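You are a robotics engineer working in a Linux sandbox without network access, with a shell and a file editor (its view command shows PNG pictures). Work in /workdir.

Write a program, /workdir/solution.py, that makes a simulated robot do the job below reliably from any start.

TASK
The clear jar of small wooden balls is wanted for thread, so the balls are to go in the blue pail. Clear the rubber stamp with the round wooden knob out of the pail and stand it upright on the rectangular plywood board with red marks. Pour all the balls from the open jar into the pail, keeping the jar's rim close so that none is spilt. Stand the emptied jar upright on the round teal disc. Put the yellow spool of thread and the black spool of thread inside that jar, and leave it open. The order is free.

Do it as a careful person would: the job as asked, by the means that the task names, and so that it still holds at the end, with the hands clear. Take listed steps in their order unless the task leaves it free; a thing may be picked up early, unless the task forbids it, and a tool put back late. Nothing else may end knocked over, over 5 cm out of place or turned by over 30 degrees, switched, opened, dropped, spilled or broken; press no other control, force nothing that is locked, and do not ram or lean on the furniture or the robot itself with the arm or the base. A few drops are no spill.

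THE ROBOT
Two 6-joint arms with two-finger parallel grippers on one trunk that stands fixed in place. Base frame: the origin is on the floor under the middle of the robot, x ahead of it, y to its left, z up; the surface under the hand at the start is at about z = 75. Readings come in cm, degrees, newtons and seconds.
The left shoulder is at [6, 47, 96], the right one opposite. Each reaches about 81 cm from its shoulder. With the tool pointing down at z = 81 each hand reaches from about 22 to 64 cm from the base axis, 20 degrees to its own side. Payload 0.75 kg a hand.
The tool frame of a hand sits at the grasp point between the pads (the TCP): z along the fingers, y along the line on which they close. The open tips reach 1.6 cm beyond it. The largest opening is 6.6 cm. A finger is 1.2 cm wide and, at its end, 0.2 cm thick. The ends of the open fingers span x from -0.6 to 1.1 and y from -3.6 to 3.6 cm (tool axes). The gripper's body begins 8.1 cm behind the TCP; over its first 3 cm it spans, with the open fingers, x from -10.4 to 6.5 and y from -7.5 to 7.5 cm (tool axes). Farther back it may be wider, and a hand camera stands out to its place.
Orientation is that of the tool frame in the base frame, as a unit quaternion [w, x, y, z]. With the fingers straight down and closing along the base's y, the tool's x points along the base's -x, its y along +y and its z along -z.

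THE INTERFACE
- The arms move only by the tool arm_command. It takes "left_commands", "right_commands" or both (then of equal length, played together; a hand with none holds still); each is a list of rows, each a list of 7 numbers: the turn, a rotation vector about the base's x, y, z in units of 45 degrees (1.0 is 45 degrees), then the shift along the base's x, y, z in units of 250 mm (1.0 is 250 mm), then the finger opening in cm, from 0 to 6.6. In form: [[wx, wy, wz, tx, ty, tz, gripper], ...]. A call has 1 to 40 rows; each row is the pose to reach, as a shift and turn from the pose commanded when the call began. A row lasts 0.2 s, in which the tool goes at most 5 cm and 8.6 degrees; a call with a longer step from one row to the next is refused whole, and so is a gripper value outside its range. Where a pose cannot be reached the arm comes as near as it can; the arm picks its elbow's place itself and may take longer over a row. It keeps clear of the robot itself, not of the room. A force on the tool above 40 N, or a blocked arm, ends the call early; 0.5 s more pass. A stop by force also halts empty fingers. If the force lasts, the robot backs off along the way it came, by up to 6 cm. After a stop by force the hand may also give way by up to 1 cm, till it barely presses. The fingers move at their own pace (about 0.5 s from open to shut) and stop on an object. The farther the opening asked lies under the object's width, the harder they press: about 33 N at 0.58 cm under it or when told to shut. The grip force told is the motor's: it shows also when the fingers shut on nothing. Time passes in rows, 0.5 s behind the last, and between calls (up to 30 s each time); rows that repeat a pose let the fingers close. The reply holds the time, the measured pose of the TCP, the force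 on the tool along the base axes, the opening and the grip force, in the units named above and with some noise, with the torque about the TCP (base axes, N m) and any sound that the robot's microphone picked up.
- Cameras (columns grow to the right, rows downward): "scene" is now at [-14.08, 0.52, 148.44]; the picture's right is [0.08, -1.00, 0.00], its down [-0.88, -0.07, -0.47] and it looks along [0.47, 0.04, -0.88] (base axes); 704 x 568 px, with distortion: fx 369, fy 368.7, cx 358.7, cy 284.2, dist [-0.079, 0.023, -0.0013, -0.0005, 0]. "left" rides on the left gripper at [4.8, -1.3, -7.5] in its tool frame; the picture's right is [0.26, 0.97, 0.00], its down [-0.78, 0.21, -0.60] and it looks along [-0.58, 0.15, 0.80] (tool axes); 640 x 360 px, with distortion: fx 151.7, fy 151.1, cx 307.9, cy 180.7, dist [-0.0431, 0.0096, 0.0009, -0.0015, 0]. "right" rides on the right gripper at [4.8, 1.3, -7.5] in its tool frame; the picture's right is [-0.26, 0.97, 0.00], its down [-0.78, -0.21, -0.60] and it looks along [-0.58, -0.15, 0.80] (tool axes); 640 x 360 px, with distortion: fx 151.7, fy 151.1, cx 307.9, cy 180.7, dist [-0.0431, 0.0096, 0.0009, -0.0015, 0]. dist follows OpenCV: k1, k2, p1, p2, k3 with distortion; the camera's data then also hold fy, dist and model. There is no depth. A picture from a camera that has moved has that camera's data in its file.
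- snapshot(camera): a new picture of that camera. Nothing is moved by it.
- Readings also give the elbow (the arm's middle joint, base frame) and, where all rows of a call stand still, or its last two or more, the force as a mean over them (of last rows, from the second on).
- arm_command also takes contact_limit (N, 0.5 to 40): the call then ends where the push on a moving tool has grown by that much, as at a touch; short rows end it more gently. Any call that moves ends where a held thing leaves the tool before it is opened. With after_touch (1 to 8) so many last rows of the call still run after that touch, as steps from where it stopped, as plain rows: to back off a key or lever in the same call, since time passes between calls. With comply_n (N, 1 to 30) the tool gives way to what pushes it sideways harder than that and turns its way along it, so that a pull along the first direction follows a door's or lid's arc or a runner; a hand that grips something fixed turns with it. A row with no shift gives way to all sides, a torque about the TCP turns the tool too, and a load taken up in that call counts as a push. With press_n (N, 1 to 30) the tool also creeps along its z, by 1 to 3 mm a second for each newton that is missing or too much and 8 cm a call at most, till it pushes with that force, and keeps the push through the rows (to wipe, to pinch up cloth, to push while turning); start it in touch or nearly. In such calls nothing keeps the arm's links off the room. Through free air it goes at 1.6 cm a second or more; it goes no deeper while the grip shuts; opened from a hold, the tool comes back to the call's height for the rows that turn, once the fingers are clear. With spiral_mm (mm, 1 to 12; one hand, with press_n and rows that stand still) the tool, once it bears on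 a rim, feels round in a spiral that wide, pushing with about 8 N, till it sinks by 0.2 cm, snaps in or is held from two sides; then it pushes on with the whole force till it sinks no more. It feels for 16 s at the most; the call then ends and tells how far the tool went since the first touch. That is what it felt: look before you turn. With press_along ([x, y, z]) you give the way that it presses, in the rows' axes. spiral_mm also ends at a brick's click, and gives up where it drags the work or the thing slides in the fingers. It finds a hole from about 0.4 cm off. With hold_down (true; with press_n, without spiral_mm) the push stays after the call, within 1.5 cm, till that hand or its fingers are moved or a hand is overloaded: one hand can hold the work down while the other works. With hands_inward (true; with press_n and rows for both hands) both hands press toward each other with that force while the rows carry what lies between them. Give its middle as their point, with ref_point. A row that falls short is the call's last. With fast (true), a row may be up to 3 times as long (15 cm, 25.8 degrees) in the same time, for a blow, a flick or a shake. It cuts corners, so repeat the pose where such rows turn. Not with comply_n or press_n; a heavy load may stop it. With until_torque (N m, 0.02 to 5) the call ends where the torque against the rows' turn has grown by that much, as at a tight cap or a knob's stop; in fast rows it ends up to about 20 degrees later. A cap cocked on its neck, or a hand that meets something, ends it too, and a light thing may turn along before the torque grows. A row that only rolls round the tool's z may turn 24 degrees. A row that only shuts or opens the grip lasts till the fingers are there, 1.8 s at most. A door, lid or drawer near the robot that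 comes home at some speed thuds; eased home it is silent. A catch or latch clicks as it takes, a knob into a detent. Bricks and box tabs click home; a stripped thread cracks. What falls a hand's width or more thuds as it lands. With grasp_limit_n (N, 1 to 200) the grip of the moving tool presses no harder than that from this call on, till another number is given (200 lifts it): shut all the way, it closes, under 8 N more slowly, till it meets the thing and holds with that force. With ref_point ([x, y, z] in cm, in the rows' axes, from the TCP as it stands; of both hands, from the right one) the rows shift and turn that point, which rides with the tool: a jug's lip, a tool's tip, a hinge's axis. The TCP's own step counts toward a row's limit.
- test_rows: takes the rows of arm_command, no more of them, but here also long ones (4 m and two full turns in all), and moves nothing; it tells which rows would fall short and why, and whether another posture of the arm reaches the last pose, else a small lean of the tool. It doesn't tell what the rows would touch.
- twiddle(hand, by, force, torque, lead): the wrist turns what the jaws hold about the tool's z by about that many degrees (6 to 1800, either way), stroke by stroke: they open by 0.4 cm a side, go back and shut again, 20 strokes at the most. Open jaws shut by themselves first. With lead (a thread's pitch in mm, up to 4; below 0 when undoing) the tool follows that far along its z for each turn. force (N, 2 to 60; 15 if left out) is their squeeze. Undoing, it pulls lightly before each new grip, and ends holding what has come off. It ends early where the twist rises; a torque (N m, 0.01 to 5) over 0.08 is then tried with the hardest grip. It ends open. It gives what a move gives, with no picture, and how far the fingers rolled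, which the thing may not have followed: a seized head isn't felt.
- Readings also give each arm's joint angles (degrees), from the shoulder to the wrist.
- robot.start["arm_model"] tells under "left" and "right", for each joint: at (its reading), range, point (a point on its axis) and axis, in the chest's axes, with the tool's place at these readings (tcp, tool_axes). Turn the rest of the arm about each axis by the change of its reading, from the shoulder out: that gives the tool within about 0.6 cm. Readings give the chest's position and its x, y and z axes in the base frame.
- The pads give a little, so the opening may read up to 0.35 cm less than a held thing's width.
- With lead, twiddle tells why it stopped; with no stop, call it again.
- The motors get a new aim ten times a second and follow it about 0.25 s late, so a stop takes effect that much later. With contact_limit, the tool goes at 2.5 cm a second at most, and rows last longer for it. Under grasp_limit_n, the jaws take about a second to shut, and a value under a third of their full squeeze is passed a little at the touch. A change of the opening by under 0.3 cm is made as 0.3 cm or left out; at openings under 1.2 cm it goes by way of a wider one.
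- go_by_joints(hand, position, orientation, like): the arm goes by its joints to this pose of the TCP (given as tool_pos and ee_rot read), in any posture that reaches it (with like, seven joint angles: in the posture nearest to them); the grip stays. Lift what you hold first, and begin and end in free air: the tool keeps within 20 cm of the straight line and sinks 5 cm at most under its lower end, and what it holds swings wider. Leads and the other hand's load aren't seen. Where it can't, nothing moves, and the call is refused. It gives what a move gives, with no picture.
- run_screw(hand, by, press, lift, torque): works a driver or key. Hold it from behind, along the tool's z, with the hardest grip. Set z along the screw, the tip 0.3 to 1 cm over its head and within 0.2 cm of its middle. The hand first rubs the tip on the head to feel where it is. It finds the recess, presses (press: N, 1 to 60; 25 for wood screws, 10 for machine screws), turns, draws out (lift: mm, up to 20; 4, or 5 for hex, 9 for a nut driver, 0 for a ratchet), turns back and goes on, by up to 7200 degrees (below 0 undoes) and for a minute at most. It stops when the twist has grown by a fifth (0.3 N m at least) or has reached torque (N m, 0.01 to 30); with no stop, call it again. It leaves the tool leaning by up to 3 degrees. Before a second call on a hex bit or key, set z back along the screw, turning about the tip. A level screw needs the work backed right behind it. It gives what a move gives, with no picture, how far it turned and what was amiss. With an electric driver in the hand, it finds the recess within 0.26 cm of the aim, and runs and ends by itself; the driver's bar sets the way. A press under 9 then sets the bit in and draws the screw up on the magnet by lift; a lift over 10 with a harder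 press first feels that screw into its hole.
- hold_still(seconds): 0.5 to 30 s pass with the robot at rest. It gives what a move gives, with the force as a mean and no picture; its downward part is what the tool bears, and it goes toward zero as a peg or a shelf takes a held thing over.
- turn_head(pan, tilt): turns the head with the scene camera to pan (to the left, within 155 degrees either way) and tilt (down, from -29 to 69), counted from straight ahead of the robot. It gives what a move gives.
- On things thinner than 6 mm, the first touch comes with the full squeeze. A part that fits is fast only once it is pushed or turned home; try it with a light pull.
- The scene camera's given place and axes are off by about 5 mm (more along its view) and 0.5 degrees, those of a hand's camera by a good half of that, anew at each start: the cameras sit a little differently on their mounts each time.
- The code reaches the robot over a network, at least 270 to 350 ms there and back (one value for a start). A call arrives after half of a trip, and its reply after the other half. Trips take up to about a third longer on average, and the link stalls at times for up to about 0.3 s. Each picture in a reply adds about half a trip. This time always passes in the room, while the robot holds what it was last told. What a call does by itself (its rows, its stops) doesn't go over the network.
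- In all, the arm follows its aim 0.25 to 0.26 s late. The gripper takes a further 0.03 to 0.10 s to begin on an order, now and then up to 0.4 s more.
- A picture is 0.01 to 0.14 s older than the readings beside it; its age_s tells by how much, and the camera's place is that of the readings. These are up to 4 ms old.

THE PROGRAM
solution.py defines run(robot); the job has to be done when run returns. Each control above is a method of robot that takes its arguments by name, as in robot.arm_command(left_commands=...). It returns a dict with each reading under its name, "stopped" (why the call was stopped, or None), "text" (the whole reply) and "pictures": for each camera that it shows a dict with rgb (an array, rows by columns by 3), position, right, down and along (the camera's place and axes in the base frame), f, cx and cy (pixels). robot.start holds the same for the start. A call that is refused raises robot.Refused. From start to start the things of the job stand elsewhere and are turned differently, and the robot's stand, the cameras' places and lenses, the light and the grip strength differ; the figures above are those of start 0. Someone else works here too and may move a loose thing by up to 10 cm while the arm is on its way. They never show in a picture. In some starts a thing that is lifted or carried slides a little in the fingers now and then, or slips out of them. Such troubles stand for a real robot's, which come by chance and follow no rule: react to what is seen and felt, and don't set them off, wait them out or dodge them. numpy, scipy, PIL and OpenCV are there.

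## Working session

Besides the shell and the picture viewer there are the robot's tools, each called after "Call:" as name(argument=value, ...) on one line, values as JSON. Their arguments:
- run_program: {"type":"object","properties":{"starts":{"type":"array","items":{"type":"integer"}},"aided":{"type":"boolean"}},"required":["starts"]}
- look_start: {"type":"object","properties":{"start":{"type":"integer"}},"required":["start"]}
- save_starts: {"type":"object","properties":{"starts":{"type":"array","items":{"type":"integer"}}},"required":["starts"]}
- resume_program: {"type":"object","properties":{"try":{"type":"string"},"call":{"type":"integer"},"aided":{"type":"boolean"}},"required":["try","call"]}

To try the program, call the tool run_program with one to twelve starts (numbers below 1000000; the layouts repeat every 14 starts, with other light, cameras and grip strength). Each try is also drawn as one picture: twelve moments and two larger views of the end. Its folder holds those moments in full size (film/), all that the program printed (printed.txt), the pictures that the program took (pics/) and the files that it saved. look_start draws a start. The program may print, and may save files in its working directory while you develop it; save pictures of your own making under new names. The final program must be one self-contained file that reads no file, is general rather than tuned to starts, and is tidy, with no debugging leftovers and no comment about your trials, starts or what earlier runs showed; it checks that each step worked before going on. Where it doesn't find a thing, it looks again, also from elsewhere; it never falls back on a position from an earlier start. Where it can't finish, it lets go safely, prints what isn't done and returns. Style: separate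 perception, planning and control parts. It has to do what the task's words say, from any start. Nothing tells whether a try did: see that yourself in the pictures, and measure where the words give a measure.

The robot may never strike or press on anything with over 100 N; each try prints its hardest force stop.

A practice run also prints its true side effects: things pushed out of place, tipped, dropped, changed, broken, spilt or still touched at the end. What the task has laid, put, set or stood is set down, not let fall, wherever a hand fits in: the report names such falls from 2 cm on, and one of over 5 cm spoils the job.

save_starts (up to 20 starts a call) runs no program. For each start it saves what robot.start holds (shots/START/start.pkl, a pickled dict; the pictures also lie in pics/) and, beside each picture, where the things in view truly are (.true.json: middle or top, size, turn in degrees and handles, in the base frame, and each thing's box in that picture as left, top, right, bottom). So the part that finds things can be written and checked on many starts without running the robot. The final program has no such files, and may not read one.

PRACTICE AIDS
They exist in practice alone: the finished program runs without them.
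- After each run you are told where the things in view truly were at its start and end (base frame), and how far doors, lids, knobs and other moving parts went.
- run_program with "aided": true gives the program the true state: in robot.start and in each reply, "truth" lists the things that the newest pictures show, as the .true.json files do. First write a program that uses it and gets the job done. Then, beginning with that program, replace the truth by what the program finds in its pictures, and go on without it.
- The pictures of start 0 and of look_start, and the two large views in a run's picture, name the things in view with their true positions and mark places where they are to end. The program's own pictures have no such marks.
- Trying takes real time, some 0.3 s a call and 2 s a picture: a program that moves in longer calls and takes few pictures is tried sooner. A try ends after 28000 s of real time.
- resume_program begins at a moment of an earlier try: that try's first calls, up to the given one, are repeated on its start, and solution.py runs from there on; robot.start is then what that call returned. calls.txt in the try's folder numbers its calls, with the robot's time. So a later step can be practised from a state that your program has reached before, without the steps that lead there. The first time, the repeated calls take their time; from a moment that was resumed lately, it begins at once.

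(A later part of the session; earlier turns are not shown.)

```bash
cd /workdir && cat src/e_job.py; cat dev/tail.py dev/x_drop.py dev/x_tip.py
```

```text
# ======================================================================================
# The job
# ======================================================================================

STAMP_GRIPS = grips("stamp", DOWN, (81, 76, 70, 62), KNOB_HEIGHT, PINCH_DEPTH)
JAR_GRIPS = grips("jar", AHEAD, (30, 35, 40), 4.7, -0.5)
SPOOL_PITCHES, SPOOL_OVERLAP = (90, 82, 74, 66, 58), 0.9
STAMP_OPENING, SPOOL_OPENING = 5.4, 4.8

# The fingertips stay this far above the jar's rim: in its mouth they have no room to open.
ABOVE_MOUTH = 0.25

# How far off the middle the stamp may stand on the board, and the jar on the disc.
ON_BOARD, ON_DISC = 2.2, 1.8

GOALS = {"stamp": "standing the stamp on the board", "balls": "pouring the balls into the pail",
         "jar": "standing the jar on the disc",
         **{name: f"putting the {label(name)} in the jar" for name in SPOOLS}}
MOST_STEPS, MOST_SETBACKS = 40, 10


class Job:
    def __init__(self, robot):
        self.robot = robot
        self.arms = self.left, self.right = Arm(robot, "left"), Arm(robot, "right")
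        self.things, self.seen, self.done = {}, set(), set()
        self.survey, self.poured = None, False
        self.setbacks = Counter()
        robot.turn_head(pan=0, tilt=50)

    # Looking.

    def head_view(self):
        view = View(self.robot.snapshot(camera="scene")["pictures"]["scene"])
        view.table = table_colour(view) if self.survey is None else self.survey.table
        return view

    def find(self, name, view):
        """Note where a thing is; False if it does not show in this view."""
        if name in SPOOLS:
            place = next(iter(self.spool_places(name, view)), None)
        elif name == "jar":
            place = find_clear_jar(view, self.things["jar"], 12.0) if self.poured else find_full_jar(view)
        else:
            place = {"pail": find_pail, "board": find_board, "disc": find_disc}[name](view)
        if place is None and name == "board" and name in self.things:
            place = fit_board(view, self.things[name])
        if place is None:
            return False
        self.things[name] = place
        self.seen.add(name)
        if name == "jar" and "balls" in self.done:
            self.done |= {spool for spool in SPOOLS if thread_area(view, place, spool) > 0.5}
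            note("thread", [thread_area(view, place, spool) for spool in SPOOLS])
        return True

    def spool_places(self, name, view):
        """Where a view shows something like this spool outside the jar, the likeliest first."""
        return [place for place in (find_spool(view, name), *find_threads(view, name)) if place is not None
                and not ("jar" in self.seen and flat_distance(place, self.things["jar"]) < 4.2)]

    def look_around(self):
        """Survey the table with both hands out of the way, and strike off what no longer holds."""
        for arm in self.arms:
            arm.park(self.things)
        self.survey, self.seen = self.head_view(), set()
        held = {arm.held.name for arm in self.arms if arm.held}
        for name in ("pail", "board", "disc", "jar", *SPOOLS):
            if name in SPOOLS and name in self.done:
                self.things.pop(name, None)
            elif name not in held:
                self.find(name, self.survey)
        if "stamp" in self.done and flat_distance(self.things["stamp"], self.things["board"]) > ON_BOARD + 1:
            self.done.remove("stamp")
        self.done.discard("jar")
        if "balls" in self.done and "jar" not in held:
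            if flat_distance(self.need("jar"), self.things["disc"]) < ON_DISC:
                self.things["jar"][2] = TABLE + DISC_HEIGHT
                self.done.add("jar")
        note("things", {k: v[:2].round(1).tolist() for k, v in self.things.items()}, "unseen", set(self.things) - set(self.seen), sorted(self.done))

    def look_down(self, arm, point, distance, steepest=72, heading=None):
        """A hand's view of a point from above; None if the hand cannot get there."""
        heading = bearing(arm, point) if heading is None else heading
        route = plan_view(arm, point, heading, steepest, distance, self.things)
        if route is None:
            return None
        arm.move(*route)
        return arm.look(self.survey)

    def sweep(self, arm):
        """A hand's views of its half of the table from one place after another."""
        arm.bend_wrist(DOWN, self.things)
        for y in (-34, -16, 2):
            view = self.look_down(arm, np.array([42.0, y if arm is self.right else -y, TABLE]), 38, 58)
            if view is not None:
                yield view

    def need(self, name):
        """The place of a thing; if the survey does not show it, a hand looks for it."""
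        if name not in self.seen:
            arm = self.left if self.right.held or (name == "board" and not self.left.held) else self.right
            found = any(self.find(name, view) for view in self.sweep(arm))
            arm.park(self.things)
            if not found:
                raise Setback(f"the {label(name)} is not to be seen")
        return self.things[name]

    def check_unmoved(self, name):
        before = self.things[name]
        if not self.find(name, self.head_view()) or flat_distance(before, self.things[name]) > 1.2:
            raise Setback(f"the {name} is no longer where it was")

    def pail_under(self, arm, view):
        """The pail's foot as the hand above it sees it."""
        rim = find_rim(view, self.things["pail"], 6.0)
        note("rim", rim, view.score, self.things["pail"])
        if rim is None or flat_distance(rim, self.things["pail"]) > 5.5:
            raise Setback("the pail is no longer where it was")
        return arm.level(view, rim, RIM) - PAIL_HEIGHT * UP

    def support(self, place):
        """The place at the height of what lies under it."""
        for name, radius, height in (("pail", PAIL_FOOT_RADIUS, PAIL_FLOOR), ("disc", DISC_RADIUS, DISC_HEIGHT),
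                                     ("board", BOARD_WIDTH / 2, BOARD_HEIGHT)):
            if name in self.things and flat_distance(place, self.things[name]) < radius:
                return at_height(place, TABLE + height)
        return at_height(place, TABLE)

    def sight(self, arm, view, name, near, reach, rests):
        """The frame of the stamp or a spool as a hand sees it from above; None if it is not there."""
        if name in SPOOLS and rests == [UPRIGHT]:
            flange = find_flange(view, near + SPOOL_HEIGHT * UP, reach)
            thing = flange and standing(ranged(view, flange) - SPOOL_HEIGHT * UP)
        else:
            thing = find_body(view, name, near, reach, rests)
        note("sight", name, round(float(view.score), 2), getattr(view, "scores", ""), thing and (place_of(name, thing), round(direction_of(thing.R[:, 2])), rest_of(thing)))
        if thing is None:
            return None
        place = place_of(name, thing)
        self.things[name] = arm.level(view, place, self.support(place)[2])
        return thing.shifted(self.things[name] - place)

    # Taking things from above.

    def take(self, arm, grip, thing, opening, heights):
        """Close in on a thing from above, looking again at each height, then pinch and lift it."""
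        name, place = grip.name, place_of(grip.name, thing)
        arm.opening = opening
        if flat_distance(arm.pose.p, grip.at(thing).p) > 12 or abs(turn_of(arm.pose.R.T @ grip.at(thing).R)).max() > 0.3:
            arm.travel(grip.at(thing).shifted((heights[0] + 2) * UP), self.things)
        for height, reach, survey in zip(heights, (2.5, 1.5), (self.survey if name in SPOOLS else None, None)):
            arm.settle(grip.at(thing).shifted(height * UP), 0.5)
            seen = self.sight(arm, arm.look(survey), name, place, reach, [rest_of(thing)])
            if seen is None or abs(seen.R[:, 2] @ thing.R[:, 2]) < 0.95:
                raise Setback(f"the {label(name)} is no longer where it was")
            thing, place = thing.shifted(self.things[name] - place), self.things[name]
        arm.settle(grip.at(thing))
        arm.grasp(grip, thing, (2.0 if is_upright(thing) else 1.2, 3.5))
        del self.things[name]
        arm.withdraw()

    def raise_up(self, arm, name, thing):
        """Stand a tipped thing up, or first lay it where there is room for that."""
        others = without(self.things, name)
        grip, goal = (rest_of(thing) in RESTS and plan_righting(arm, name, thing, others)
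                      or plan_relaying(arm, name, thing, find_free_places(self.survey), others))
        note("raise", place_of(name, goal), is_upright(goal), heading_of(grip.at(thing)) - bearing(arm, thing.p), pitch_of(grip.at(thing)), grip.load.inverse().p)
        self.take(arm, grip, thing, PINCH_OPENING, (8.0, 3.2))
        arm.travel(retreat_from(arm.held.at(goal)), self.things)
        arm.set_down(arm.held.at(goal))
        self.things[name] = place_of(name, goal)

    # The stamp.

    def clear_stamp(self):
        """Bring the stamp one step nearer to standing on the board, or see that it does."""
        arm = self.left
        self.need("pail")
        self.need("board")
        if not arm.held:
            stamp, view = self.seek_stamp()
            if not is_upright(stamp):
                self.raise_up(arm, "stamp", stamp)
                return
            if self.is_on_board(stamp, view):
                self.done.add("stamp")
                return
            others = without(self.things, "stamp")
            grip = choose_grip(arm, STAMP_GRIPS, STAMP_OPENING, (stamp.p, others))
            self.take(arm, grip, plan_reach(arm, grip, stamp.p, STAMP_OPENING, others), STAMP_OPENING, (9.0, 3.2))
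        self.stand_stamp()

    def seek_stamp(self):
        """Look for the stamp where it was last, in the pail, on the board and then round about."""
        arm, pail = self.left, self.things["pail"]
        last = self.things.get("stamp", pail)
        first = pail if flat_distance(last, pail) < PAIL_RADIUS else last
        arm.opening = OPEN
        for place in spaced([first, pail, self.things["board"], *(last + ring(12.0, count=6))], 6.0):
            distance, rests = (28, RESTS + LEANING) if place is pail else (21, RESTS)
            view = self.look_down(arm, at_height(place, TABLE + KNOB_HEIGHT), distance)
            if view is not None:
                if place is pail:
                    place = self.things["pail"] = self.pail_under(arm, view)
                stamp = self.sight(arm, view, "stamp", self.support(place), 7.0, rests)
                if stamp is not None:
                    return stamp, view
        raise Setback("the stamp is not to be seen")

    def is_on_board(self, stamp, view):
        """Compare stamp and board in one picture, and note the stamp's place if it is right."""
        board = self.things["board"]
        seen = fit_board(view, board) if flat_distance(stamp.p, board) < 5 else None
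        offset = stamp.p - (board if seen is None else seen)
        note("board", seen, board, offset)
        if flat_distance(offset, (0, 0)) > ON_BOARD:
            return False
        self.things["stamp"] = board + offset
        return True

    def stand_stamp(self):
        arm = self.left
        goal = plan_reach(arm, arm.held, self.things["board"], OPEN, self.things)
        arm.travel(arm.held.at(goal).shifted(11 * UP), self.things)
        arm.look(self.survey)
        self.check_unmoved("board")
        self.things["stamp"] = at_height(arm.set_down(arm.held.at(goal)).p, goal.p[2])

    # The jar.

    def empty_jar(self):
        self.need("pail")
        self.need("disc")
        if not self.right.held:
            self.take_jar(self.support(self.need("jar")))
        if "balls" not in self.done:
            self.pour()
        self.stand_jar()

    def take_jar(self, foot):
        arm, others = self.right, without(self.things, "jar")
        grip = choose_grip(arm, JAR_GRIPS, OPEN, (foot, others), (self.things["disc"], others))
        jar = plan_reach(arm, grip, foot, OPEN, others)
        back = -grip.at(jar).R[:, 2]
        arm.opening = OPEN
        arm.bend_wrist(AHEAD, self.things)
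        arm.travel(grip.at(jar).shifted(10 * back + 3 * UP), self.things)
        for reach, survey, distance in ((3.0, self.survey, 7.0), (1.2, None, 3.8), (0.8, None, 2.6)):
            view = arm.look(survey)
            foot = find_clear_jar(view, jar.p, reach)
            note("jar", foot, view.score)
            if foot is None:
                raise Setback("the jar is no longer where it was")
            jar = Pose(foot, jar.R)
            arm.settle(grip.at(jar).shifted(distance * back), distance / 20)
        arm.settle(grip.at(jar))
        arm.grasp(grip, jar, (2 * JAR_RADIUS - 0.8, 2 * JAR_RADIUS + 0.4))
        del self.things["jar"]
        arm.withdraw()

    def pour(self):
        arm = self.right
        tilting, pouring = plan_pour(arm, arm.held, self.things["pail"])
        arm.travel(tilting[0], self.things)
        try:
            arm.move(*tilting[1:])
            shift = self.pail_under(arm, arm.look()) - self.things["pail"]
            self.tip_out([pose.shifted(shift) for pose in pouring])
        finally:
            if arm.held:
                arm.move(*[pose.shifted(2 * UP) for pose in tilting[::-1]])

    def tip_out(self, poses):
        """Turn the jar over till it is empty; balls that lodge at its shoulder are shaken out."""
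        arm = self.right
        self.poured = True
        arm.move(poses[0], pace=0.7)
        arm.move(*poses[1:-1], pace=0.5)
        for _ in range(4):
            arm.move(poses[-2], poses[-3].shifted(2 * UP), pace=0.5)
            left = ball_area(arm.look(), arm.load())
            note("balls", left)
            if left < 0.12:
                self.done.add("balls")
                break
            arm.move(*poses[-2:], pace=0.5)
            arm.move(*[Pose(poses[-1].p, poses[-1].R @ turn(roll * UP)) for roll in (-0.2, 0.0) * 3])
        arm.move(*[pose.shifted(2 * UP) for pose in poses[1::-1]])
        if "balls" not in self.done:
            raise Setback("balls stay in the jar")

    def stand_jar(self):
        arm = self.right
        goal = plan_reach(arm, arm.held, self.things["disc"], OPEN, self.things)
        pose = arm.held.at(goal)
        arm.travel(pose.shifted(-9 * pose.R[:, 2] + 2 * UP), self.things)
        disc = find_disc(arm.look(self.survey), around(goal.p, 3))
        note("disc", disc, goal.p)
        if disc is None or flat_distance(disc, goal.p) > 1.2:
            self.check_unmoved("disc")
        if disc is not None:
            pose = pose.shifted((disc - goal.p) / 2)
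        arm.move(pose.shifted(5.5 * UP))
        arm.set_down(pose)
        self.things["jar"] = goal.p.copy()

    # The spools.

    def stow(self, name):
        arm = self.right
        arm.bend_wrist(DOWN, self.things)
        if not arm.held:
            spool = self.seek_spool(name)
            if not is_upright(spool):
                self.raise_up(arm, name, spool)
                return
            others = without(self.things, name)
            candidates = grips(name, DOWN, SPOOL_PITCHES, SPOOL_HEIGHT, TIP - SPOOL_OVERLAP)
            grip = choose_grip(arm, candidates, SPOOL_OPENING, (spool.p, others),
                               (self.things["jar"] + 6 * UP, without(others, "jar")))
            self.take(arm, grip, plan_reach(arm, grip, spool.p, SPOOL_OPENING, others), SPOOL_OPENING, (8.0, 2.3))
        self.put_in_jar()

    def seek_spool(self, name):
        """Look closely at each place where the survey, or else the hand, shows something like the spool."""
        arm = self.right
        arm.opening = OPEN
        overviews = chain([self.survey], self.sweep(arm))
        for place in spaced((place for view in overviews for place in self.spool_places(name, view)), 2.5):
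            view = self.look_down(arm, place + 2 * UP, 18)
            spool = view and self.sight(arm, view, name, self.support(place), 3.5, [UPRIGHT, ON_SIDE])
            if spool is not None:
                return spool
        raise Setback(f"the {label(name)} is not to be seen")

    def sight_jar(self, view, near, reach):
        """Foot of the jar in the view of the hand that carries a spool; the disc gives the hand's height."""
        if view is None:
            raise Setback("the hand cannot get over the jar")
        arm = self.right
        view.hide(arm.pose.to_world(arm.held.outline()))
        disc = range_disc(view, near + self.things["disc"] - self.things["jar"])
        note("disc", disc)
        if disc is not None:
            arm.level(view, disc, TABLE + DISC_HEIGHT)
        jar = find_clear_jar(view, near, reach)
        note("jar", jar, view.score, near)
        if jar is None:
            raise Setback("the jar is no longer where it was")
        return jar

    def put_in_jar(self):
        arm, grip, jar = self.right, self.right.held, self.things["jar"]
        heading = heading_of(plan_reach(arm, grip, jar + 6 * UP, 3.5, without(self.things, "jar")))
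        jar = self.sight_jar(self.look_down(arm, jar + 4 * UP, 21, 70, heading), jar, 3.0)
        arm.settle(grip.at(standing(jar + (JAR_HEIGHT + 2.0) * UP, heading)), 0.6)
        jar = self.sight_jar(arm.look(self.survey), jar, 1.0)
        pose = grip.at(standing(jar + (JAR_HEIGHT + 0.6) * UP, heading))
        arm.settle(pose, 0.25)
        tips = pose.to_world(finger_points(arm.width))[:, 2].min()
        if arm.sink(pose.shifted((jar[2] + JAR_HEIGHT + ABOVE_MOUTH - tips) * UP), 1.5):
            arm.unload()
        note("rests", arm.pose.p, pitch_of(arm.pose))
        arm.release_in_mouth()
        arm.withdraw()

    # Carrying on till all is done.

    def next_step(self):
        """What to do next, as the name of the thing and the task; None for both when all is done."""
        if "stamp" not in self.done:
            return "stamp", self.clear_stamp
        if "jar" not in self.done:
            return "jar", self.empty_jar
        left = sorted((name for name in SPOOLS if name not in self.done), key=lambda name: self.setbacks[name] // 3)
        if not left:
            return None, None
        name = self.right.held.name if self.right.held else left[0]
        return name, lambda: self.stow(name)

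    def work(self):
        for _ in range(MOST_STEPS):
            name = None
            try:
                self.look_around()
                name, task = self.next_step()
                if task is None:
                    return
                self.lay_down(lambda arm: arm.held.name != name)
                task()
            except (Setback, self.robot.Refused) as setback:
                self.recover(setback)
                self.setbacks[name] += 1
                if self.setbacks[name] >= MOST_SETBACKS:
                    return

    def lay_down(self, condition):
        """Put back what a hand holds, if the condition applies to that hand."""
        for arm in self.arms:
            if arm.held and condition(arm):
                name = arm.held.name
                self.things[name] = self.support(place_of(name, arm.put_back(self.things)))

    def recover(self, setback):
        """Note what went wrong, put back what is badly held and get the hands clear."""
        for _ in range(3):
            print(f"Setback: {setback}.")
            if isinstance(setback, Slip):
                self.things[setback.name] = self.support(setback.place)
            try:
                self.lay_down(lambda arm: arm.slid or not is_upright(arm.taken_at.carry(arm.held.load)))
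                for arm in self.arms:
                    if arm.pose.p[2] < RIM - 4:
                        arm.withdraw()
                return
            except (Setback, self.robot.Refused) as another:
                setback = another

    def finish(self):
        """Let go of everything, take the hands away and tell what is not done."""
        for _ in range(3):
            try:
                self.lay_down(lambda arm: True)
                for arm in self.arms:
                    arm.park(self.things)
                break
            except (Setback, self.robot.Refused) as setback:
                self.recover(setback)
        undone = [text for name, text in GOALS.items() if name not in self.done]
        print("Not done: " + "; ".join(undone) + "." if undone else "The job is done.")


def run(robot):
    job = Job(robot)
    job.work()
    job.finish()


# ---- development only ----
import pickle as _pickle, time as _time, traceback as _tb, sys as _sys
np.set_printoptions(suppress=True, linewidth=220, precision=2)
_LOG, _VIEWS = [], []
_TRACE = open("trace.txt", "w")
_print = print
def _trace(*a): _print(*a, file=_TRACE, flush=True)
def print(*a, **k): _trace(*a); _print(*a)
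def note(*a): _trace("   .", *a)
def _caller():
    f = _sys._getframe(2); names = []
    while f:
        n = f.f_code.co_name
        if f.f_code.co_filename == _caller.__code__.co_filename and not n.startswith(("_", "<")) and n not in ("run", "call", "command", "move"): names.append(n)
        f = f.f_back
    return "/".join(names[::-1][-3:])
class _Rec:
    def __init__(s, robot):
        s._r = robot; s.start = dict(robot.start); s.Refused = robot.Refused; s.n = 0
        s.start["pictures"] = dict(s.start.get("pictures") or {})
        for h in ("left", "right"):
            if h not in s.start["pictures"]: s.start["pictures"][h] = s.snapshot(camera=h)["pictures"][h]
    def __getattr__(s, name):
        fn = getattr(s._r, name)
        def call(**kw):
            rep = fn(**kw); s.n += 1
            _LOG.append((name, kw, rep, _caller()))
            if name == "snapshot": _trace(f"#{s.n} {_caller()} snapshot {kw['camera']}")
            else:
                h = kw.get("hand") or ("left" if "left_commands" in kw else "right")
                rows = kw.get(h + "_commands")
                last = f"{len(rows)} rows d{np.array(rows[-1][3:6])*25} g{rows[-1][6]:.1f}" if rows else name
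                extra = [k for k in rep if "out of reach" in k] + ([rep["stopped"]] if rep["stopped"] else []) + [f"{k}={rep[k]}" for k in rep if "sound" in k or "hear" in k]
                _trace(f"#{s.n} t{rep['t']:.0f} {_caller()} {h[0]} {last} -> {np.array(rep[h+'_tool_pos'])} F{np.array(rep[h+'_force']).round(0)} w{rep[h+'_gripper_width']}", *extra)
            return rep
        return call
_look = Arm.look
def _dbg_look(self, *a, **k):
    old = self.error.copy()
    v = _look(self, *a, **k)
    if hasattr(v, "matches") or (a and a[0] is not None): note("located", np.degrees(self.error[:3]), self.error[3:], "matches", getattr(v, "matches", None), "" if (old != self.error).any() else "FAILED")
    _VIEWS.append(dict(n=self.robot.n, hand=self.hand, pose=tuple(v.pose), tool=tuple(self.pose), table=v.table, width=self.width, hidden=np.packbits(v.hidden), error=self.error.copy(), held=None if not self.held else (self.held.name, self.held.wrist, tuple(self.held.load))))
    return v
Arm.look = _dbg_look
_run = run
def run(robot):
    t0 = _time.time()
    try:
        _run(_Rec(robot))
    except Exception:
        print(_tb.format_exc()[-900:])
    finally:
        start = {k: v for k, v in robot.start.items()}
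        slim = [(n, kw, {k: ({c: {a: b for a, b in p.items() if a != "rgb"} for c, p in v.items()} if k == "pictures" else v) for k, v in rep.items()}, c) for n, kw, rep, c in _LOG]
        _pickle.dump(dict(start=start, log=slim, views=_VIEWS), open("log.pkl", "wb"))
        print("calls", len(_LOG), "real %.0f s" % (_time.time() - t0), "cpu %.0f s" % _time.process_time())


def _run(robot):
    job = Job(robot); arm = job.left
    job.look_around()
    rng = np.random.default_rng(int(abs(job.things["pail"][0] * 1000000)) % 100000)
    try:
        stamp, view = job.seek_stamp(); others = without(job.things, "stamp")
        grip = choose_grip(arm, STAMP_GRIPS, STAMP_OPENING, (stamp.p, others))
        job.take(arm, grip, plan_reach(arm, grip, stamp.p, STAMP_OPENING, others), STAMP_OPENING, (9.0, 3.2))
        where = rng.choice(["pail", "pail", "pail", "high", "way", "board"])
        p = arm.pose
        if where == "high": arm.move(p.shifted(rng.uniform(4, 10) * UP))
        if where in ("way", "board"):
            goal = plan_reach(arm, arm.held, job.things["board"], OPEN, job.things)
            pose = arm.held.at(goal).shifted(rng.uniform(9, 16) * UP)
            if where == "way": pose = Pose(at_height(pose.p + 0.25 * (job.things["pail"] - job.things["board"]), 101), pose.R)
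            arm.travel(pose, job.things)
        p = arm.pose; a = rng.uniform(0, 2 * np.pi)
        arm.move(Pose(p.p + UP, turn(np.radians(rng.uniform(14, 20)) * np.array([np.cos(a), np.sin(a), 0])) @ p.R))
        note("drop", where, arm.pose.p)
        arm.release(OPEN)
        job.recover(Slip("stamp", at_height(arm.pose.p, TABLE)))
    except Setback as s:
        job.recover(s)
    step = job.next_step
    job.next_step = lambda: (None, None) if "stamp" in job.done else step()
    job.work()
    print("stamp done" if "stamp" in job.done else "STAMP NOT DONE")

def _run(robot):
    job = Job(robot); arm = job.right
    job.look_around()
    rng = np.random.default_rng(int(abs(job.things["pail"][0] * 1000)) % 1000)
    for name in SPOOLS:
        try:
            spool = job.seek_spool(name); others = without(job.things, name)
            grip = choose_grip(arm, grips(name, DOWN, SPOOL_PITCHES, SPOOL_HEIGHT, TIP - SPOOL_OVERLAP), SPOOL_OPENING, (spool.p, others))
            job.take(arm, grip, plan_reach(arm, grip, spool.p, SPOOL_OPENING, others), SPOOL_OPENING, (8.0, 2.3))
            p = arm.pose
            arm.move(Pose(p.p + [2, -2, rng.uniform(-4, 0)], tool_axes(heading_of(p) + rng.uniform(-30, 30), rng.uniform(50, 60))))
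            arm.release(OPEN)
            arm.move(arm.pose.shifted(8 * UP))
            job.things[name] = spool.p
            job.look_around()
        except Setback as s:
            job.recover(s); job.look_around()
    for name in SPOOLS:
        for _ in range(4):
            try:
                spool = job.seek_spool(name)
                note("spool", name, place_of(name, spool), rest_of(spool))
                if is_upright(spool): break
                job.raise_up(arm, name, spool)
            except Setback as s:
                job.recover(s)
            job.look_around()
```

```bash
cd /workdir && ls runs | tail -15 && for s in 2 9; do echo "=== $s"; grep -v sink runs/017_start$s/trace.txt | cut -c1-200 | head -120; done
```

```text
016_start43
016_start44
016_start46
017_start0
017_start1
017_start11
017_start12
017_start13
017_start2
017_start3
017_start4
017_start5
017_start6
017_start7
017_start9
=== 2
#1 t1  r turn_head -> [ 27.23 -22.72 119.73] F[-3. -4. -7.] w6.6
#2 t3 look_around/park/travel l 5 rows d[-0.09  0.03 -7.44] g6.6 -> [ 30.11  46.94 111.89] F[12.  0.  8.] w6.6
#3 t6 look_around/park/travel r 11 rows d[  2.77 -24.29  -7.72] g6.6 -> [ 30.1  -47.15 112.11] F[12.  0.  8.] w6.6
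#4 look_around/head_view snapshot scene
   . things {'pail': [36.9, 8.7], 'board': [46.5, 33.9], 'disc': [34.3, -10.9], 'jar': [48.8, -33.3], 'yellow': [38.1, -22.4], 'black': [50.1, -24.2]} unseen set() []
#5 t12 seek_stamp/look_down l 15 rows d[  6.88 -36.17  -9.73] g6.6 -> [ 36.76  10.9  102.46] F[ 2. -1.  6.] w6.6
#6 seek_stamp/look_down/look snapshot left
   . located [ 2.36 -5.42 -5.08] [ 0.5  -1.04  0.15] matches 38 
   . rim [36.88  8.91 92.52] 0.61091954 [36.88  8.72 75.  ]
   . sight stamp 0.83 [0.83, 0.39, 0.49, 0.46, 0.4, 0.39, 0.37, 0.48, 0.46] (array([36.97,  8.78, 75.  ]), 0, (0, 0))
#7 t24 take/settle l 7 rows d[ -0.2   -1.19 -10.93] g5.4 -> [36.16  9.86 91.27] F[-6.  7.  2.] w5.4
#8 take/look snapshot left
   . sight stamp 0.82 [0.82] (array([37.19,  8.79, 75.6 ]), 0, (0, 0))
#9 t26 take/settle l 4 rows d[ 0.59 -0.12 -5.38] g5.4 -> [37.    9.52 86.17] F[ 1. -3.  5.] w5.4
#10 take/look snapshot left
   . sight stamp 0.79 [0.79] (array([37.26,  8.72, 75.4 ]), 0, (0, 0))
#11 t28 take/settle l 2 rows d[-0.19  0.12 -3.49] g5.4 -> [36.82  9.73 82.62] F[ 2. -2.  7.] w5.4
#12 t30 take/grasp/set_opening l 2 rows d[0. 0. 0.] g0.0 -> [36.81  9.75 82.52] F[-9.  8.  4.] w2.98
#13 t32 take/withdraw l 4 rows d[0.   0.   6.64] g0.0 -> [36.47 10.26 86.75] F[  0.   0. -10.] w2.98
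#14 t33  l 3 rows d[0. 0. 1.] g0.0 -> [36.56  9.84 88.34] F[ 10. -13.  -4.] w2.98
   . drop pail [37.06  8.8  88.18]
#15 t34 release/set_opening l 2 rows d[0. 0. 0.] g6.6 -> [36.61  9.88 88.35] F[ 10. -11.  -3.] w6.58
Setback: the stamp slipped out of the fingers.
#16 t39 look_around/park/travel l 20 rows d[-7.11 38.16 23.81] g6.6 -> [ 30.3   47.7  113.64] F[10. -1.  4.] w6.58
#17 work/look_around/head_view snapshot scene
   . things {'pail': [37.0, 8.7], 'board': [46.5, 33.9], 'disc': [34.3, -10.9], 'jar': [48.8, -33.3], 'yellow': [38.1, -22.4], 'black': [50.1, -24.2], 'stamp': [37.1, 8.8]} unseen {'stamp'} []
#18 t45 clear_stamp/seek_stamp/look_down l 16 rows d[  6.27 -35.96 -11.32] g6.6 -> [ 36.15  11.9  101.98] F[ 7. -6.  4.] w6.58
#19 seek_stamp/look_down/look snapshot left
   . located [ 2.33 -5.64 -5.04] [ 0.52 -0.98 -0.14] matches 45 
   . rim [36.96  8.87 92.3 ] 0.6480303 [36.96  8.65 75.  ]
   . sight stamp 0.69 [0.39, 0.69, 0.53, 0.5, 0.41, 0.56, 0.35, 0.51, 0.39] (array([34.74,  7.92, 75.6 ]), 174, (90, 0))
   . raise [40. 44. 75.] False -120.55503111053824 58.00000000000001 [-0.92 -0.06  5.99]
#20 t65 raise_up/take/travel l 22 rows d[-4.   -2.75  0.  ] g6.0 -> [ 32.16   9.17 102.35] F[-18.  14.  -6.] w5.97
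#21 t66 raise_up/take/travel l 4 rows d[ -0.01   0.   -13.83] g6.0 -> [32.15  9.27 89.07] F[ 3. -2.  6.] w5.97
#22 t67 raise_up/take/settle l 2 rows d[ 0.   -0.1  -2.55] g6.0 -> [32.13  9.21 86.46] F[ 3. -2.  5.] w5.97
#23 raise_up/take/look snapshot left
   . sight stamp 0.62 [0.62] (array([35.53,  7.78, 75.8 ]), 174, (90, 0))
#24 t70 raise_up/take/settle l 3 rows d[ 0.78 -0.13 -4.36] g6.0 -> [32.36  9.22 81.72] F[-12.  11.   4.] w5.97
#25 t71 raise_up/take/settle l 1 rows d[ 0.58 -0.18  0.4 ] g6.0 -> [33.02  9.01 81.93] F[-13.  12.   3.] w5.97
#26 raise_up/take/look snapshot left
   . sight stamp 0.62 [0.62] (array([35.33,  7.39, 75.2 ]), 174, (90, 0))
#27 t73 raise_up/take/settle l 2 rows d[-0.31 -0.37 -3.25] g6.0 -> [32.96  8.76 78.92] F[-10.  12.   5.] w5.97
#28 t74 raise_up/take/settle l 1 rows d[-0.22 -0.11 -0.2 ] g6.0 -> [32.85  8.54 78.58] F[-14.  13.   4.] w5.97
#29 t75 raise_up/take/settle l 1 rows d[-0.11  0.11  0.14] g6.0 -> [32.79  8.41 78.62] F[ 3. -2.  3.] w5.97
#30 t76 raise_up/take/settle l 1 rows d[-0.05  0.24  0.1 ] g6.0 -> [32.62  8.64 78.46] F[ 5. -6. -0.] w5.97
#31 t77 raise_up/take/settle l 1 rows d[0.12 0.01 0.26] g6.0 -> [32.59  8.79 78.39] F[ 6. -4. -2.] w5.97
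#32 t78 take/grasp/set_opening l 2 rows d[0. 0. 0.] g0.0 -> [32.57  8.84 78.37] F[ 8. -6. -1.] w2.95
#33 t81 raise_up/take/withdraw l 7 rows d[ 0.    0.   11.47] g0.0 -> [32.56  8.94 88.4 ] F[-1. -1. -8.] w2.95
#34 t86 clear_stamp/raise_up/travel l 22 rows d[ 6.7  33.83  4.78] g0.0 -> [39.44 42.32 95.97] F[ 1. -0.  5.] w2.95
#35 t87 clear_stamp/raise_up/travel l 2 rows d[-0.18  0.45 -6.13] g0.0 -> [39.33 42.75 89.78] F[ 0. -0.  7.] w2.95
#48 t102 raise_up/set_down/unload l 1 rows d[0.  0.  0.4] g0.0 -> [39.58 42.78 77.46] F[ 0.  2. 13.] w2.95
#49 t103 set_down/release/set_opening l 2 rows d[0. 0. 0.] g6.6 -> [38.3  42.63 77.62] F[-8. -2.  4.] w5.05 stopped in row 1 (left hand): the force on the tool passed its limit at 56 N (the readings a
Setback: the left hand was stopped (stopped in row 1 (left hand): the force on the tool passed its limit at 56 N (the readings are from after the stop); the commanded pose is now the measured one).
#50 t105 work/recover/withdraw l 7 rows d[ 0.    0.   12.22] g6.6 -> [38.23 42.6  88.92] F[  0.  -1. -10.] w6.55
#51 t110 look_around/park/travel l 22 rows d[-8.75  5.38 23.92] g6.6 -> [ 30.43  48.09 113.45] F[ 4.  2. -2.] w6.55
#52 t111 look_around/park/travel l 1 rows d[-0.95 -0.11 -0.61] g6.6 -> [ 29.44  47.97 112.96] F[11. -1.  9.] w6.55
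#53 work/look_around/head_view snapshot scene
   . things {'pail': [37.0, 8.7], 'board': [46.5, 33.8], 'disc': [34.3, -10.9], 'jar': [48.8, -33.2], 'yellow': [38.1, -22.4], 'black': [50.1, -24.2]} unseen set() []
#54 t117 clear_stamp/seek_stamp/look_down l 15 rows d[  7.14 -36.27  -9.96] g6.6 -> [ 36.32  11.78 102.94] F[ 5. -4.  6.] w6.55
#55 seek_stamp/look_down/look snapshot left
   . located [ 2.53 -6.1  -4.97] [ 0.5  -0.91 -0.66] matches 47 
   . rim [37.09  9.   91.82] 0.67821753 [36.99  8.67 75.  ]
   . sight stamp 0.31 [0.29, 0.31, 0.31, 0.28, 0.28, 0.28, 0.29, 0.28, 0.28] None
#56 t128 clear_stamp/seek_stamp/look_down l 11 rows d[10.69 23.97 -6.87] g6.6 -> [46.83 35.59 96.67] F[-0. -2.  6.] w6.55
#57 seek_stamp/look_down/look snapshot left
   . located [ 4.78 -4.66 -6.29] [ 0.35 -0.25 -0.38] matches 17 
   . sight stamp 0.38 [0.33, 0.38, 0.33] None
#58 t134 clear_stamp/seek_stamp/look_down l 8 rows d[  1.53 -20.03  -0.69] g6.6 -> [48.52 15.91 95.84] F[ 1. -1.  6.] w6.55
#59 seek_stamp/look_down/look snapshot left
   . located [ 3.26 -5.41 -5.61] [ 0.36 -0.48 -0.26] matches 18 
   . sight stamp 0.37 [0.37, 0.34, 0.35] None
#60 t139 clear_stamp/seek_stamp/look_down l 6 rows d[-10.52   5.88  -0.03] g6.6 -> [37.91 21.66 94.76] F[13. -7.  1.] w6.55
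#61 seek_stamp/look_down/look snapshot left
   . located [ 2.81 -5.   -6.32] [ 0.49 -0.53 -0.14] matches 43 
   . sight stamp 0.3 [0.3, 0.3, 0.3] None
#62 t144 clear_stamp/seek_stamp/look_down l 6 rows d[-10.31  -6.27   0.89] g6.6 -> [27.64 15.33 96.06] F[ 6. -7.  3.] w6.55
#63 seek_stamp/look_down/look snapshot left
   . located [ 1.75 -5.97 -6.21] [ 0.26 -0.84 -0.33] matches 41 
   . sight stamp 0.34 [0.34, 0.34, 0.32] None
#64 t150 clear_stamp/seek_stamp/look_down l 6 rows d[  0.23 -11.84  -0.22] g6.6 -> [27.85  3.6  96.51] F[ 1. -1.  6.] w6.55
#65 seek_stamp/look_down/look snapshot left
   . located [ 0.81 -6.17 -5.69] [ 0.16 -0.82 -0.35] matches 20 
   . sight stamp 0.38 [0.37, 0.38, 0.36] None
#66 t155 clear_stamp/seek_stamp/look_down l 6 rows d[10.46 -5.93 -0.68] g6.6 -> [38.17 -2.46 95.65] F[ 1. -3.  6.] w6.55
#67 seek_stamp/look_down/look snapshot left
   . located [ 0.92 -5.87 -5.29] [ 0.35 -0.68 -0.27] matches 34 
   . sight stamp 0.35 [0.3, 0.34, 0.35] None
#68 t160 clear_stamp/seek_stamp/look_down l 6 rows d[9.62 6.99 0.16] g6.6 -> [47.66  4.54 93.8 ] F[ 16. -17.   3.] w6.55
#69 seek_stamp/look_down/look snapshot left
   . located [ 1.87 -5.77 -5.46] [ 0.33 -0.52 -0.27] matches 26 
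   . sight stamp 0.34 [0.26, 0.34, 0.34] None
Setback: the stamp is not to be seen.
#70 t168 look_around/park/travel l 22 rows d[-18.02  42.94  18.59] g6.6 -> [ 29.78  47.46 114.32] F[ -6.  -3. -10.] w6.55
#71 t170 look_around/park/travel l 5 rows d[-0.11  0.06 -2.05] g6.6 -> [ 29.67  47.44 112.39] F[-10.  -2. -10.] w6.55
#72 work/look_around/head_view snapshot scene
   . things {'pail': [37.0, 8.7], 'board': [46.6, 33.8], 'disc': [34.3, -10.9], 'jar': [48.8, -33.2], 'yellow': [38.1, -22.4], 'black': [50.1, -24.2]} unseen set() []
#73 t176 clear_stamp/seek_stamp/look_down l 15 rows d[  7.11 -36.21  -9.96] g6.6 -> [ 36.9   11.3  102.03] F[ 5. -4.  5.] w6.55
#74 seek_stamp/look_down/look snapshot left
   . located [ 2.06 -5.81 -5.19] [ 0.41 -0.7  -0.24] matches 39 
   . rim [36.95  9.08 92.25] 0.6111111 [37.    8.66 75.  ]
   . sight stamp 0.32 [0.3, 0.31, 0.32, 0.28, 0.27, 0.28, 0.31, 0.28, 0.28] None
#75 t187 clear_stamp/seek_stamp/look_down l 11 rows d[10.27 24.22 -5.9 ] g6.6 -> [46.95 35.41 96.82] F[ 0. -1.  7.] w6.55
#76 seek_stamp/look_down/look snapshot left
   . located [ 5.14 -4.68 -5.56] [ 0.37 -0.39 -0.54] matches 16 
   . sight stamp 0.34 [0.33, 0.32, 0.34] None
#77 t193 clear_stamp/seek_stamp/look_down l 8 rows d[  1.38 -19.7   -0.68] g6.6 -> [48.62 15.95 96.03] F[ 3. -1.  6.] w6.55
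#78 seek_stamp/look_down/look snapshot left
   . located [ 3.21 -5.33 -5.61] [ 0.43 -0.5  -0.3 ] matches 22 
   . sight stamp 0.38 [0.38, 0.35, 0.34] None
#79 t199 clear_stamp/seek_stamp/look_down l 6 rows d[-10.67   5.85  -0.15] g6.6 -> [37.89 21.87 94.86] F[10. -6.  1.] w6.55
#80 seek_stamp/look_down/look snapshot left
   . located [ 2.89 -5.06 -6.37] [ 0.48 -0.53 -0.16] matches 39 
   . sight stamp 0.3 [0.3, 0.3, 0.29] None
#81 t204 clear_stamp/seek_stamp/look_down l 6 rows d[-10.24  -6.45   0.83] g6.6 -> [27.72 15.34 96.14] F[ 6. -6.  3.] w6.55
#82 seek_stamp/look_down/look snapshot left
   . located [ 1.69 -6.   -6.14] [ 0.22 -0.86 -0.29] matches 39 
   . sight stamp 0.35 [0.35, 0.34, 0.31] None
#83 t210 clear_stamp/seek_stamp/look_down l 6 rows d[  0.18 -11.85  -0.36] g6.6 -> [27.97  3.57 96.35] F[ 0. -2.  7.] w6.55
#84 seek_stamp/look_down/look snapshot left
   . located [ 0.82 -6.02 -5.51] [ 0.1  -0.79 -0.22] matches 21 
=== 9
#1 t1  r turn_head -> [ 26.18 -12.47 116.64] F[-2. -1. -1.] w6.6
#2 t5 look_around/park/travel l 14 rows d[ 2.78 36.94 -4.63] g6.6 -> [ 30.14  47.35 112.51] F[12.  0. 10.] w6.6
#3 t8 look_around/park/travel r 13 rows d[  3.8  -34.51  -4.64] g6.6 -> [ 30.22 -47.22 112.38] F[11.  2.  8.] w6.6
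#4 look_around/head_view snapshot scene
   . things {'pail': [47.5, 7.8], 'board': [46.0, 32.5], 'disc': [50.0, -11.1], 'jar': [52.9, -22.4], 'yellow': [37.1, -20.8], 'black': [39.6, -11.2]} unseen set() []
#5 t15 seek_stamp/look_down l 20 rows d[ 16.98 -37.61 -10.33] g6.6 -> [ 46.87   9.87 102.4 ] F[ 4. -3.  7.] w6.6
#6 seek_stamp/look_down/look snapshot left
   . located [ 0.88  1.15 -2.46] [ 0.71  1.25 -0.32] matches 32 
   . rim [47.36  8.16 92.21] 0.6330544 [47.47  7.8  75.  ]
   . sight stamp 0.84 [0.84, 0.36, 0.45, 0.41, 0.37, 0.39, 0.39, 0.48, 0.46] (array([47.56,  7.97, 75.  ]), 0, (0, 0))
#7 t26 take/settle l 7 rows d[  0.12  -3.3  -10.6 ] g5.4 -> [46.85  6.69 91.06] F[-20.  21.  -4.] w5.4
#8 t28 take/settle l 1 rows d[ 0.11 -0.07  0.6 ] g5.4 -> [46.89  6.62 91.32] F[-18.  19.  -6.] w5.4
#9 take/look snapshot left
   . sight stamp 0.79 [0.79] (array([47.76,  7.93, 75.2 ]), 0, (0, 0))
#10 t30 take/settle l 4 rows d[ 0.27 -0.07 -5.68] g5.4 -> [47.18  6.2  86.56] F[ 4. -5.  7.] w5.4
#11 t31 take/settle l 1 rows d[-0.01  0.38 -0.9 ] g5.4 -> [47.14  6.56 85.65] F[ 4. -4.  7.] w5.4
#12 take/look snapshot left
   . sight stamp 0.74 [0.74] (array([47.62,  7.82, 75.4 ]), 0, (0, 0))
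#13 t33 take/settle l 2 rows d[-0.19 -0.19 -3.15] g5.4 -> [47.09  6.62 82.44] F[ 5. -4.  6.] w5.4
#14 t34 take/grasp/set_opening l 2 rows d[0. 0. 0.] g0.0 -> [47.06  6.56 82.35] F[ 9. -7.  8.] w2.96
#15 t36 take/withdraw l 4 rows d[0.   0.   6.57] g0.0 -> [46.56  7.03 85.8 ] F[-3.  2. -9.] w2.96
#16 t40 travel l 14 rows d[-1.16 24.17 10.16] g0.0 -> [45.9  30.51 99.54] F[ 2. -2.  7.] w2.96
#17 t41  l 3 rows d[0. 0. 1.] g0.0 -> [45.66 30.69 99.93] F[-18.   7.  -8.] w2.96
   . drop board [ 46.37  31.94 100.01]
#18 t42 release/set_opening l 2 rows d[0. 0. 0.] g6.6 -> [45.7  30.64 99.94] F[-17.   7.  -6.] w6.56 heard=thud
Setback: the stamp slipped out of the fingers.
#19 t46 look_around/park/travel l 12 rows d[-16.41  15.11  11.98] g6.6 -> [ 29.92  45.6  111.92] F[12. -2. 10.] w6.56
#20 work/look_around/head_view snapshot scene
   . things {'pail': [47.5, 7.9], 'board': [46.1, 32.5], 'disc': [50.0, -11.1], 'jar': [52.9, -22.4], 'yellow': [37.1, -20.8], 'black': [39.6, -11.2], 'stamp': [46.4, 31.9]} unseen {'stamp'} []
#21 t51 clear_stamp/seek_stamp/look_down l 13 rows d[ 16.73 -14.07 -16.47] g6.6 -> [46.36 31.78 96.12] F[ 3. -1.  7.] w6.56
#22 seek_stamp/look_down/look snapshot left
   . located [ 0.35  1.5  -1.8 ] [ 0.94  1.41 -0.27] matches 32 
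   . sight stamp 0.4 [0.39, 0.38, 0.4] None
#23 t58 clear_stamp/seek_stamp/look_down l 10 rows d[ -0.1  -23.43   6.45] g6.6 -> [ 46.16   8.44 101.54] F[-18.  18.  -9.] w6.56
#24 seek_stamp/look_down/look snapshot left
   . located [ 0.88  1.44 -2.48] [ 0.89  1.45 -0.32] matches 31 
   . rim [47.45  8.38 92.23] 0.6189195 [47.5   7.87 75.  ]
   . sight stamp 0.35 [0.29, 0.33, 0.31, 0.29, 0.31, 0.29, 0.29, 0.3, 0.35] None
#25 t70 clear_stamp/seek_stamp/look_down l 12 rows d[10.54 29.02 -5.49] g6.6 -> [56.67 37.26 96.83] F[ 4. -1.  7.] w6.56
#26 seek_stamp/look_down/look snapshot left
   . located [ 0.88  1.44 -2.48] [ 0.89  1.45 -0.55] matches 9 FAILED
   . sight stamp 0.37 [0.37, 0.36, 0.36] None
#27 t75 clear_stamp/seek_stamp/look_down l 6 rows d[-10.45   6.24  -0.66] g6.6 -> [46.27 43.38 95.02] F[17. -3.  1.] w6.56
#28 seek_stamp/look_down/look snapshot left
   . located [-0.4   1.33 -1.52] [ 0.82  1.45 -0.31] matches 21 
   . sight stamp 0.36 [0.31, 0.36, 0.3] None
#29 t81 clear_stamp/seek_stamp/look_down l 6 rows d[-10.1   -6.05   0.87] g6.6 -> [36.18 37.52 96.32] F[14. -3.  2.] w6.56
#30 seek_stamp/look_down/look snapshot left
   . located [ 0.07  1.31 -1.98] [ 0.59  1.36 -0.25] matches 12 
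   . sight stamp 0.36 [0.3, 0.36, 0.33] None
#31 t86 clear_stamp/seek_stamp/look_down l 6 rows d[  0.42 -12.39  -0.53] g6.6 -> [36.24 25.39 96.16] F[-9.  9. -1.] w6.56
#32 seek_stamp/look_down/look snapshot left
   . located [ 0.54  1.26 -1.98] [ 0.58  1.55 -0.13] matches 29 
   . sight stamp 0.55 [0.4, 0.5, 0.55] (array([37.58, 27.67, 75.6 ]), -150, (109, 90))
   . raise [37.58 27.67 75.  ] True -123.30429947426484 130.0 [-0.    0.73  6.8 ]
#33 t95 raise_up/take/travel l 22 rows d[-1.81 -0.76  0.  ] g6.0 -> [34.82 24.31 96.27] F[ 4. -7.  4.] w5.96
#34 t96 raise_up/take/travel l 3 rows d[-0.41  0.32 -8.5 ] g6.0 -> [34.4  24.51 88.24] F[ 2. -3.  6.] w5.96
#35 t97 raise_up/take/settle l 2 rows d[ 0.01  0.12 -2.47] g6.0 -> [34.32 24.57 85.75] F[ 2. -5.  7.] w5.96
#36 raise_up/take/look snapshot left
   . sight stamp 0.45 [0.45] None
Setback: the stamp is no longer where it was.
#37 t99 work/recover/withdraw l 3 rows d[0. 0. 5.] g6.0 -> [34.03 25.19 89.17] F[ -0.   3. -10.] w5.96
#38 t105 look_around/park/travel l 22 rows d[-2.66 11.69 23.56] g6.0 -> [ 32.18  35.96 113.55] F[ 11. -10.   8.] w5.96
#39 t108 look_around/park/travel l 12 rows d[-2.76  9.49 -0.82] g6.0 -> [ 29.33  45.93 112.92] F[12. -2. 10.] w5.96
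#40 work/look_around/head_view snapshot scene
   . things {'pail': [47.5, 7.9], 'board': [46.0, 32.5], 'disc': [50.0, -11.1], 'jar': [53.0, -22.4], 'yellow': [37.1, -20.8], 'black': [39.6, -11.2], 'stamp': [37.6, 27.7]} unseen {'stamp'} []
#41 t113 clear_stamp/seek_stamp/look_down l 13 rows d[  8.77 -19.12 -16.66] g6.6 -> [37.72 26.83 96.96] F[ 3. -1.  7.] w6.56
#42 seek_stamp/look_down/look snapshot left
   . located [ 0.58  0.75 -1.94] [ 0.68  1.55 -0.65] matches 22 
   . sight stamp 0.53 [0.36, 0.53, 0.51] (array([37.86, 28.02, 75.2 ]), -147, (90, 0))
   . raise [37.86 28.02 75.  ] True -121.37532769488611 130.0 [-0.5   0.    7.01]
#43 t122 raise_up/take/travel l 22 rows d[-3.09 -2.1   0.  ] g6.0 -> [34.69 24.75 96.56] F[ 3. -4.  6.] w5.96
#44 t123 raise_up/take/travel l 3 rows d[-0.11  0.03 -8.66] g6.0 -> [34.49 24.72 88.2 ] F[ 2. -3.  6.] w5.96
#45 t124 raise_up/take/settle l 2 rows d[ 0.09  0.06 -2.3 ] g6.0 -> [34.51 24.63 85.81] F[ 2. -5.  5.] w5.96
#46 raise_up/take/look snapshot left
   . sight stamp 0.49 [0.49] (array([37.71, 26.76, 74.8 ]), -144, (90, 0))
#47 t126 raise_up/take/settle l 3 rows d[-0.09 -1.03 -4.88] g6.0 -> [34.26 24.34 80.65] F[-6. 11.  5.] w5.96
#48 t127 raise_up/take/settle l 1 rows d[ 0.17 -0.82  0.25] g6.0 -> [34.5  23.37 80.79] F[-6. 13.  4.] w5.96
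#49 raise_up/take/look snapshot left
   . sight stamp 0.53 [0.53] (array([37.61, 26.85, 74.6 ]), -144, (90, 0))
#50 t129 raise_up/take/settle l 3 rows d[-0.19  0.32 -3.53] g6.0 -> [34.44 23.43 77.55] F[-2.  1.  6.] w5.96
#51 t130 raise_up/take/settle l 1 rows d[-0.12  0.17 -0.25] g6.0 -> [34.47 23.43 77.38] F[ 2. -3.  6.] w5.96
#52 t131 raise_up/take/settle l 1 rows d[-0.15  0.17 -0.08] g6.0 -> [34.27 23.59 77.12] F[ 4. -6.  3.] w5.96
#53 t133 take/grasp/set_opening l 2 rows d[0. 0. 0.] g0.0 -> [34.22 23.63 77.08] F[ 2. -4.  3.] w2.98
#54 t135 raise_up/take/withdraw l 7 rows d[ 0.    0.   12.17] g0.0 -> [33.9  24.12 87.85] F[  0.   3. -10.] w2.98
#55 t139 clear_stamp/raise_up/travel l 17 rows d[3.5  2.53 1.4 ] g0.0 -> [37.35 26.24 90.36] F[-19.   3.   1.] w2.98
#69 t154 raise_up/set_down/unload l 1 rows d[0.  0.  0.4] g0.0 -> [37.51 26.39 81.79] F[-6. -0. 14.] w2.96
#70 t155 set_down/release/set_opening l 2 rows d[0. 0. 0.] g6.6 -> [37.28 26.79 81.14] F[-2.  1.  5.] w6.56
#71 t157 raise_up/set_down/withdraw l 5 rows d[0.   0.   8.11] g6.6 -> [36.91 26.92 87.61] F[-3.  0. -9.] w6.56
#72 t164 look_around/park/travel l 22 rows d[-4.38 10.69 23.37] g6.6 -> [ 33.55  37.4  112.21] F[14. -0. 10.] w6.56
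#73 t167 look_around/park/travel l 12 rows d[-4.23  8.05  0.04] g6.6 -> [ 29.29  45.53 112.41] F[11.  2.  6.] w6.56
#74 work/look_around/head_view snapshot scene
   . things {'pail': [47.5, 7.9], 'board': [46.1, 32.4], 'disc': [50.0, -11.1], 'jar': [52.9, -22.4], 'yellow': [37.1, -20.8], 'black': [39.6, -11.2], 'stamp': [37.9, 28.0]} unseen {'stamp'} []
#75 t172 clear_stamp/seek_stamp/look_down l 12 rows d[  8.99 -18.35 -16.63] g6.6 -> [37.87 27.34 96.42] F[ 3. -1.  7.] w6.56
#76 seek_stamp/look_down/look snapshot left
   . located [ 0.35  1.06 -1.85] [ 0.68  1.57 -0.31] matches 24 
   . sight stamp 0.76 [0.39, 0.76, 0.39] (array([34.26, 23.73, 74.8 ]), -141, (90, 0))
   . raise [34.26 23.73 75.  ] True -107.36395080583486 130.0 [-0.5   0.    7.01]
#77 t181 raise_up/take/travel l 22 rows d[-6.66 -7.15  0.  ] g6.0 -> [31.24 19.99 96.13] F[ 1. -0.  5.] w5.96
#78 t182 raise_up/take/travel l 3 rows d[-0.08  0.21 -8.98] g6.0 -> [31.05 20.29 87.46] F[ 2. -4.  6.] w5.96
#79 t183 raise_up/take/settle l 2 rows d[ 0.11 -0.09 -2.31] g6.0 -> [31.17 20.15 85.07] F[ 1. -3.  6.] w5.96
#80 raise_up/take/look snapshot left
   . sight stamp 0.62 [0.62] (array([34.36, 22.65, 74.8 ]), -141, (90, 0))
#81 t185 raise_up/take/settle l 3 rows d[ 0.11 -0.94 -4.82] g6.0 -> [31.13 20.06 81.9 ] F[-4. 10.  6.] w5.96 left hand out of reach, approached as far as the arm can
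#82 t186 raise_up/take/settle l 2 rows d[ 0.13 -0.93 -1.75] g6.0 -> [31.14 20.02 81.86] F[-3. 10.  6.] w5.96 left hand out of reach, approached as far as the arm can
#83 t187 raise_up/take/settle l 2 rows d[ 0.12 -0.89 -1.71] g6.0 -> [31.13 19.99 81.83] F[-3.  8.  6.] w5.96 left hand out of reach, approached as far as the arm can
#84 t188 raise_up/take/settle l 2 rows d[ 0.13 -0.86 -1.68] g6.0 -> [31.14 19.96 81.83] F[-2.  9.  5.] w5.96 left hand out of reach, approached as far as the arm can
#85 t189 raise_up/take/settle l 2 rows d[ 0.12 -0.83 -1.68] g6.0 -> [31.14 19.94 81.83] F[-3.  7.  4.] w5.96 left hand out of reach, approached as far as the arm can
Setback: the left hand does not get to its place.
#86 t191 work/recover/withdraw l 5 rows d[0.   0.   7.08] g6.0 -> [31.03 20.24 87.5 ] F[  0.   4. -10.] w5.96
#87 t196 look_around/park/travel l 22 rows d[-1.07 15.75 24.41] g6.0 -> [ 30.47  34.91 113.06] F[ 10. -10.  10.] w5.96
#88 t199 look_around/park/travel l 11 rows d[-1.15 10.52 -1.15] g6.0 -> [ 29.3   45.84 111.97] F[11. -2. 11.] w5.96
#89 work/look_around/head_view snapshot scene
   . things {'pail': [47.5, 7.9], 'board': [46.1, 32.4], 'disc': [50.0, -11.1], 'jar': [52.9, -22.4], 'yellow': [37.1, -20.8], 'black': [39.6, -11.2], 'stamp': [34.4, 22.7]} unseen {'stamp'} []
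#90 t205 clear_stamp/seek_stamp/look_down l 14 rows d[  5.58 -24.24 -16.54] g6.6 -> [34.69 21.61 96.  ] F[ 1. -2.  8.] w6.56
#91 seek_stamp/look_down/look snapshot left
   . located [ 0.5   1.19 -1.78] [ 0.59  1.58 -0.  ] matches 45 
   . sight stamp 0.7 [0.32, 0.7, 0.35] (array([34.12, 23.67, 75.2 ]), -141, (90, 0))
   . raise [34.12 23.67 75.  ] True -107.16833095967607 130.0 [-0.5  -0.    7.01]
#92 t214 raise_up/take/travel l 22 rows d[-3.57 -1.53 -5.76] g6.0 -> [31.01 20.11 90.14] F[ 2. -3.  6.] w5.96
```

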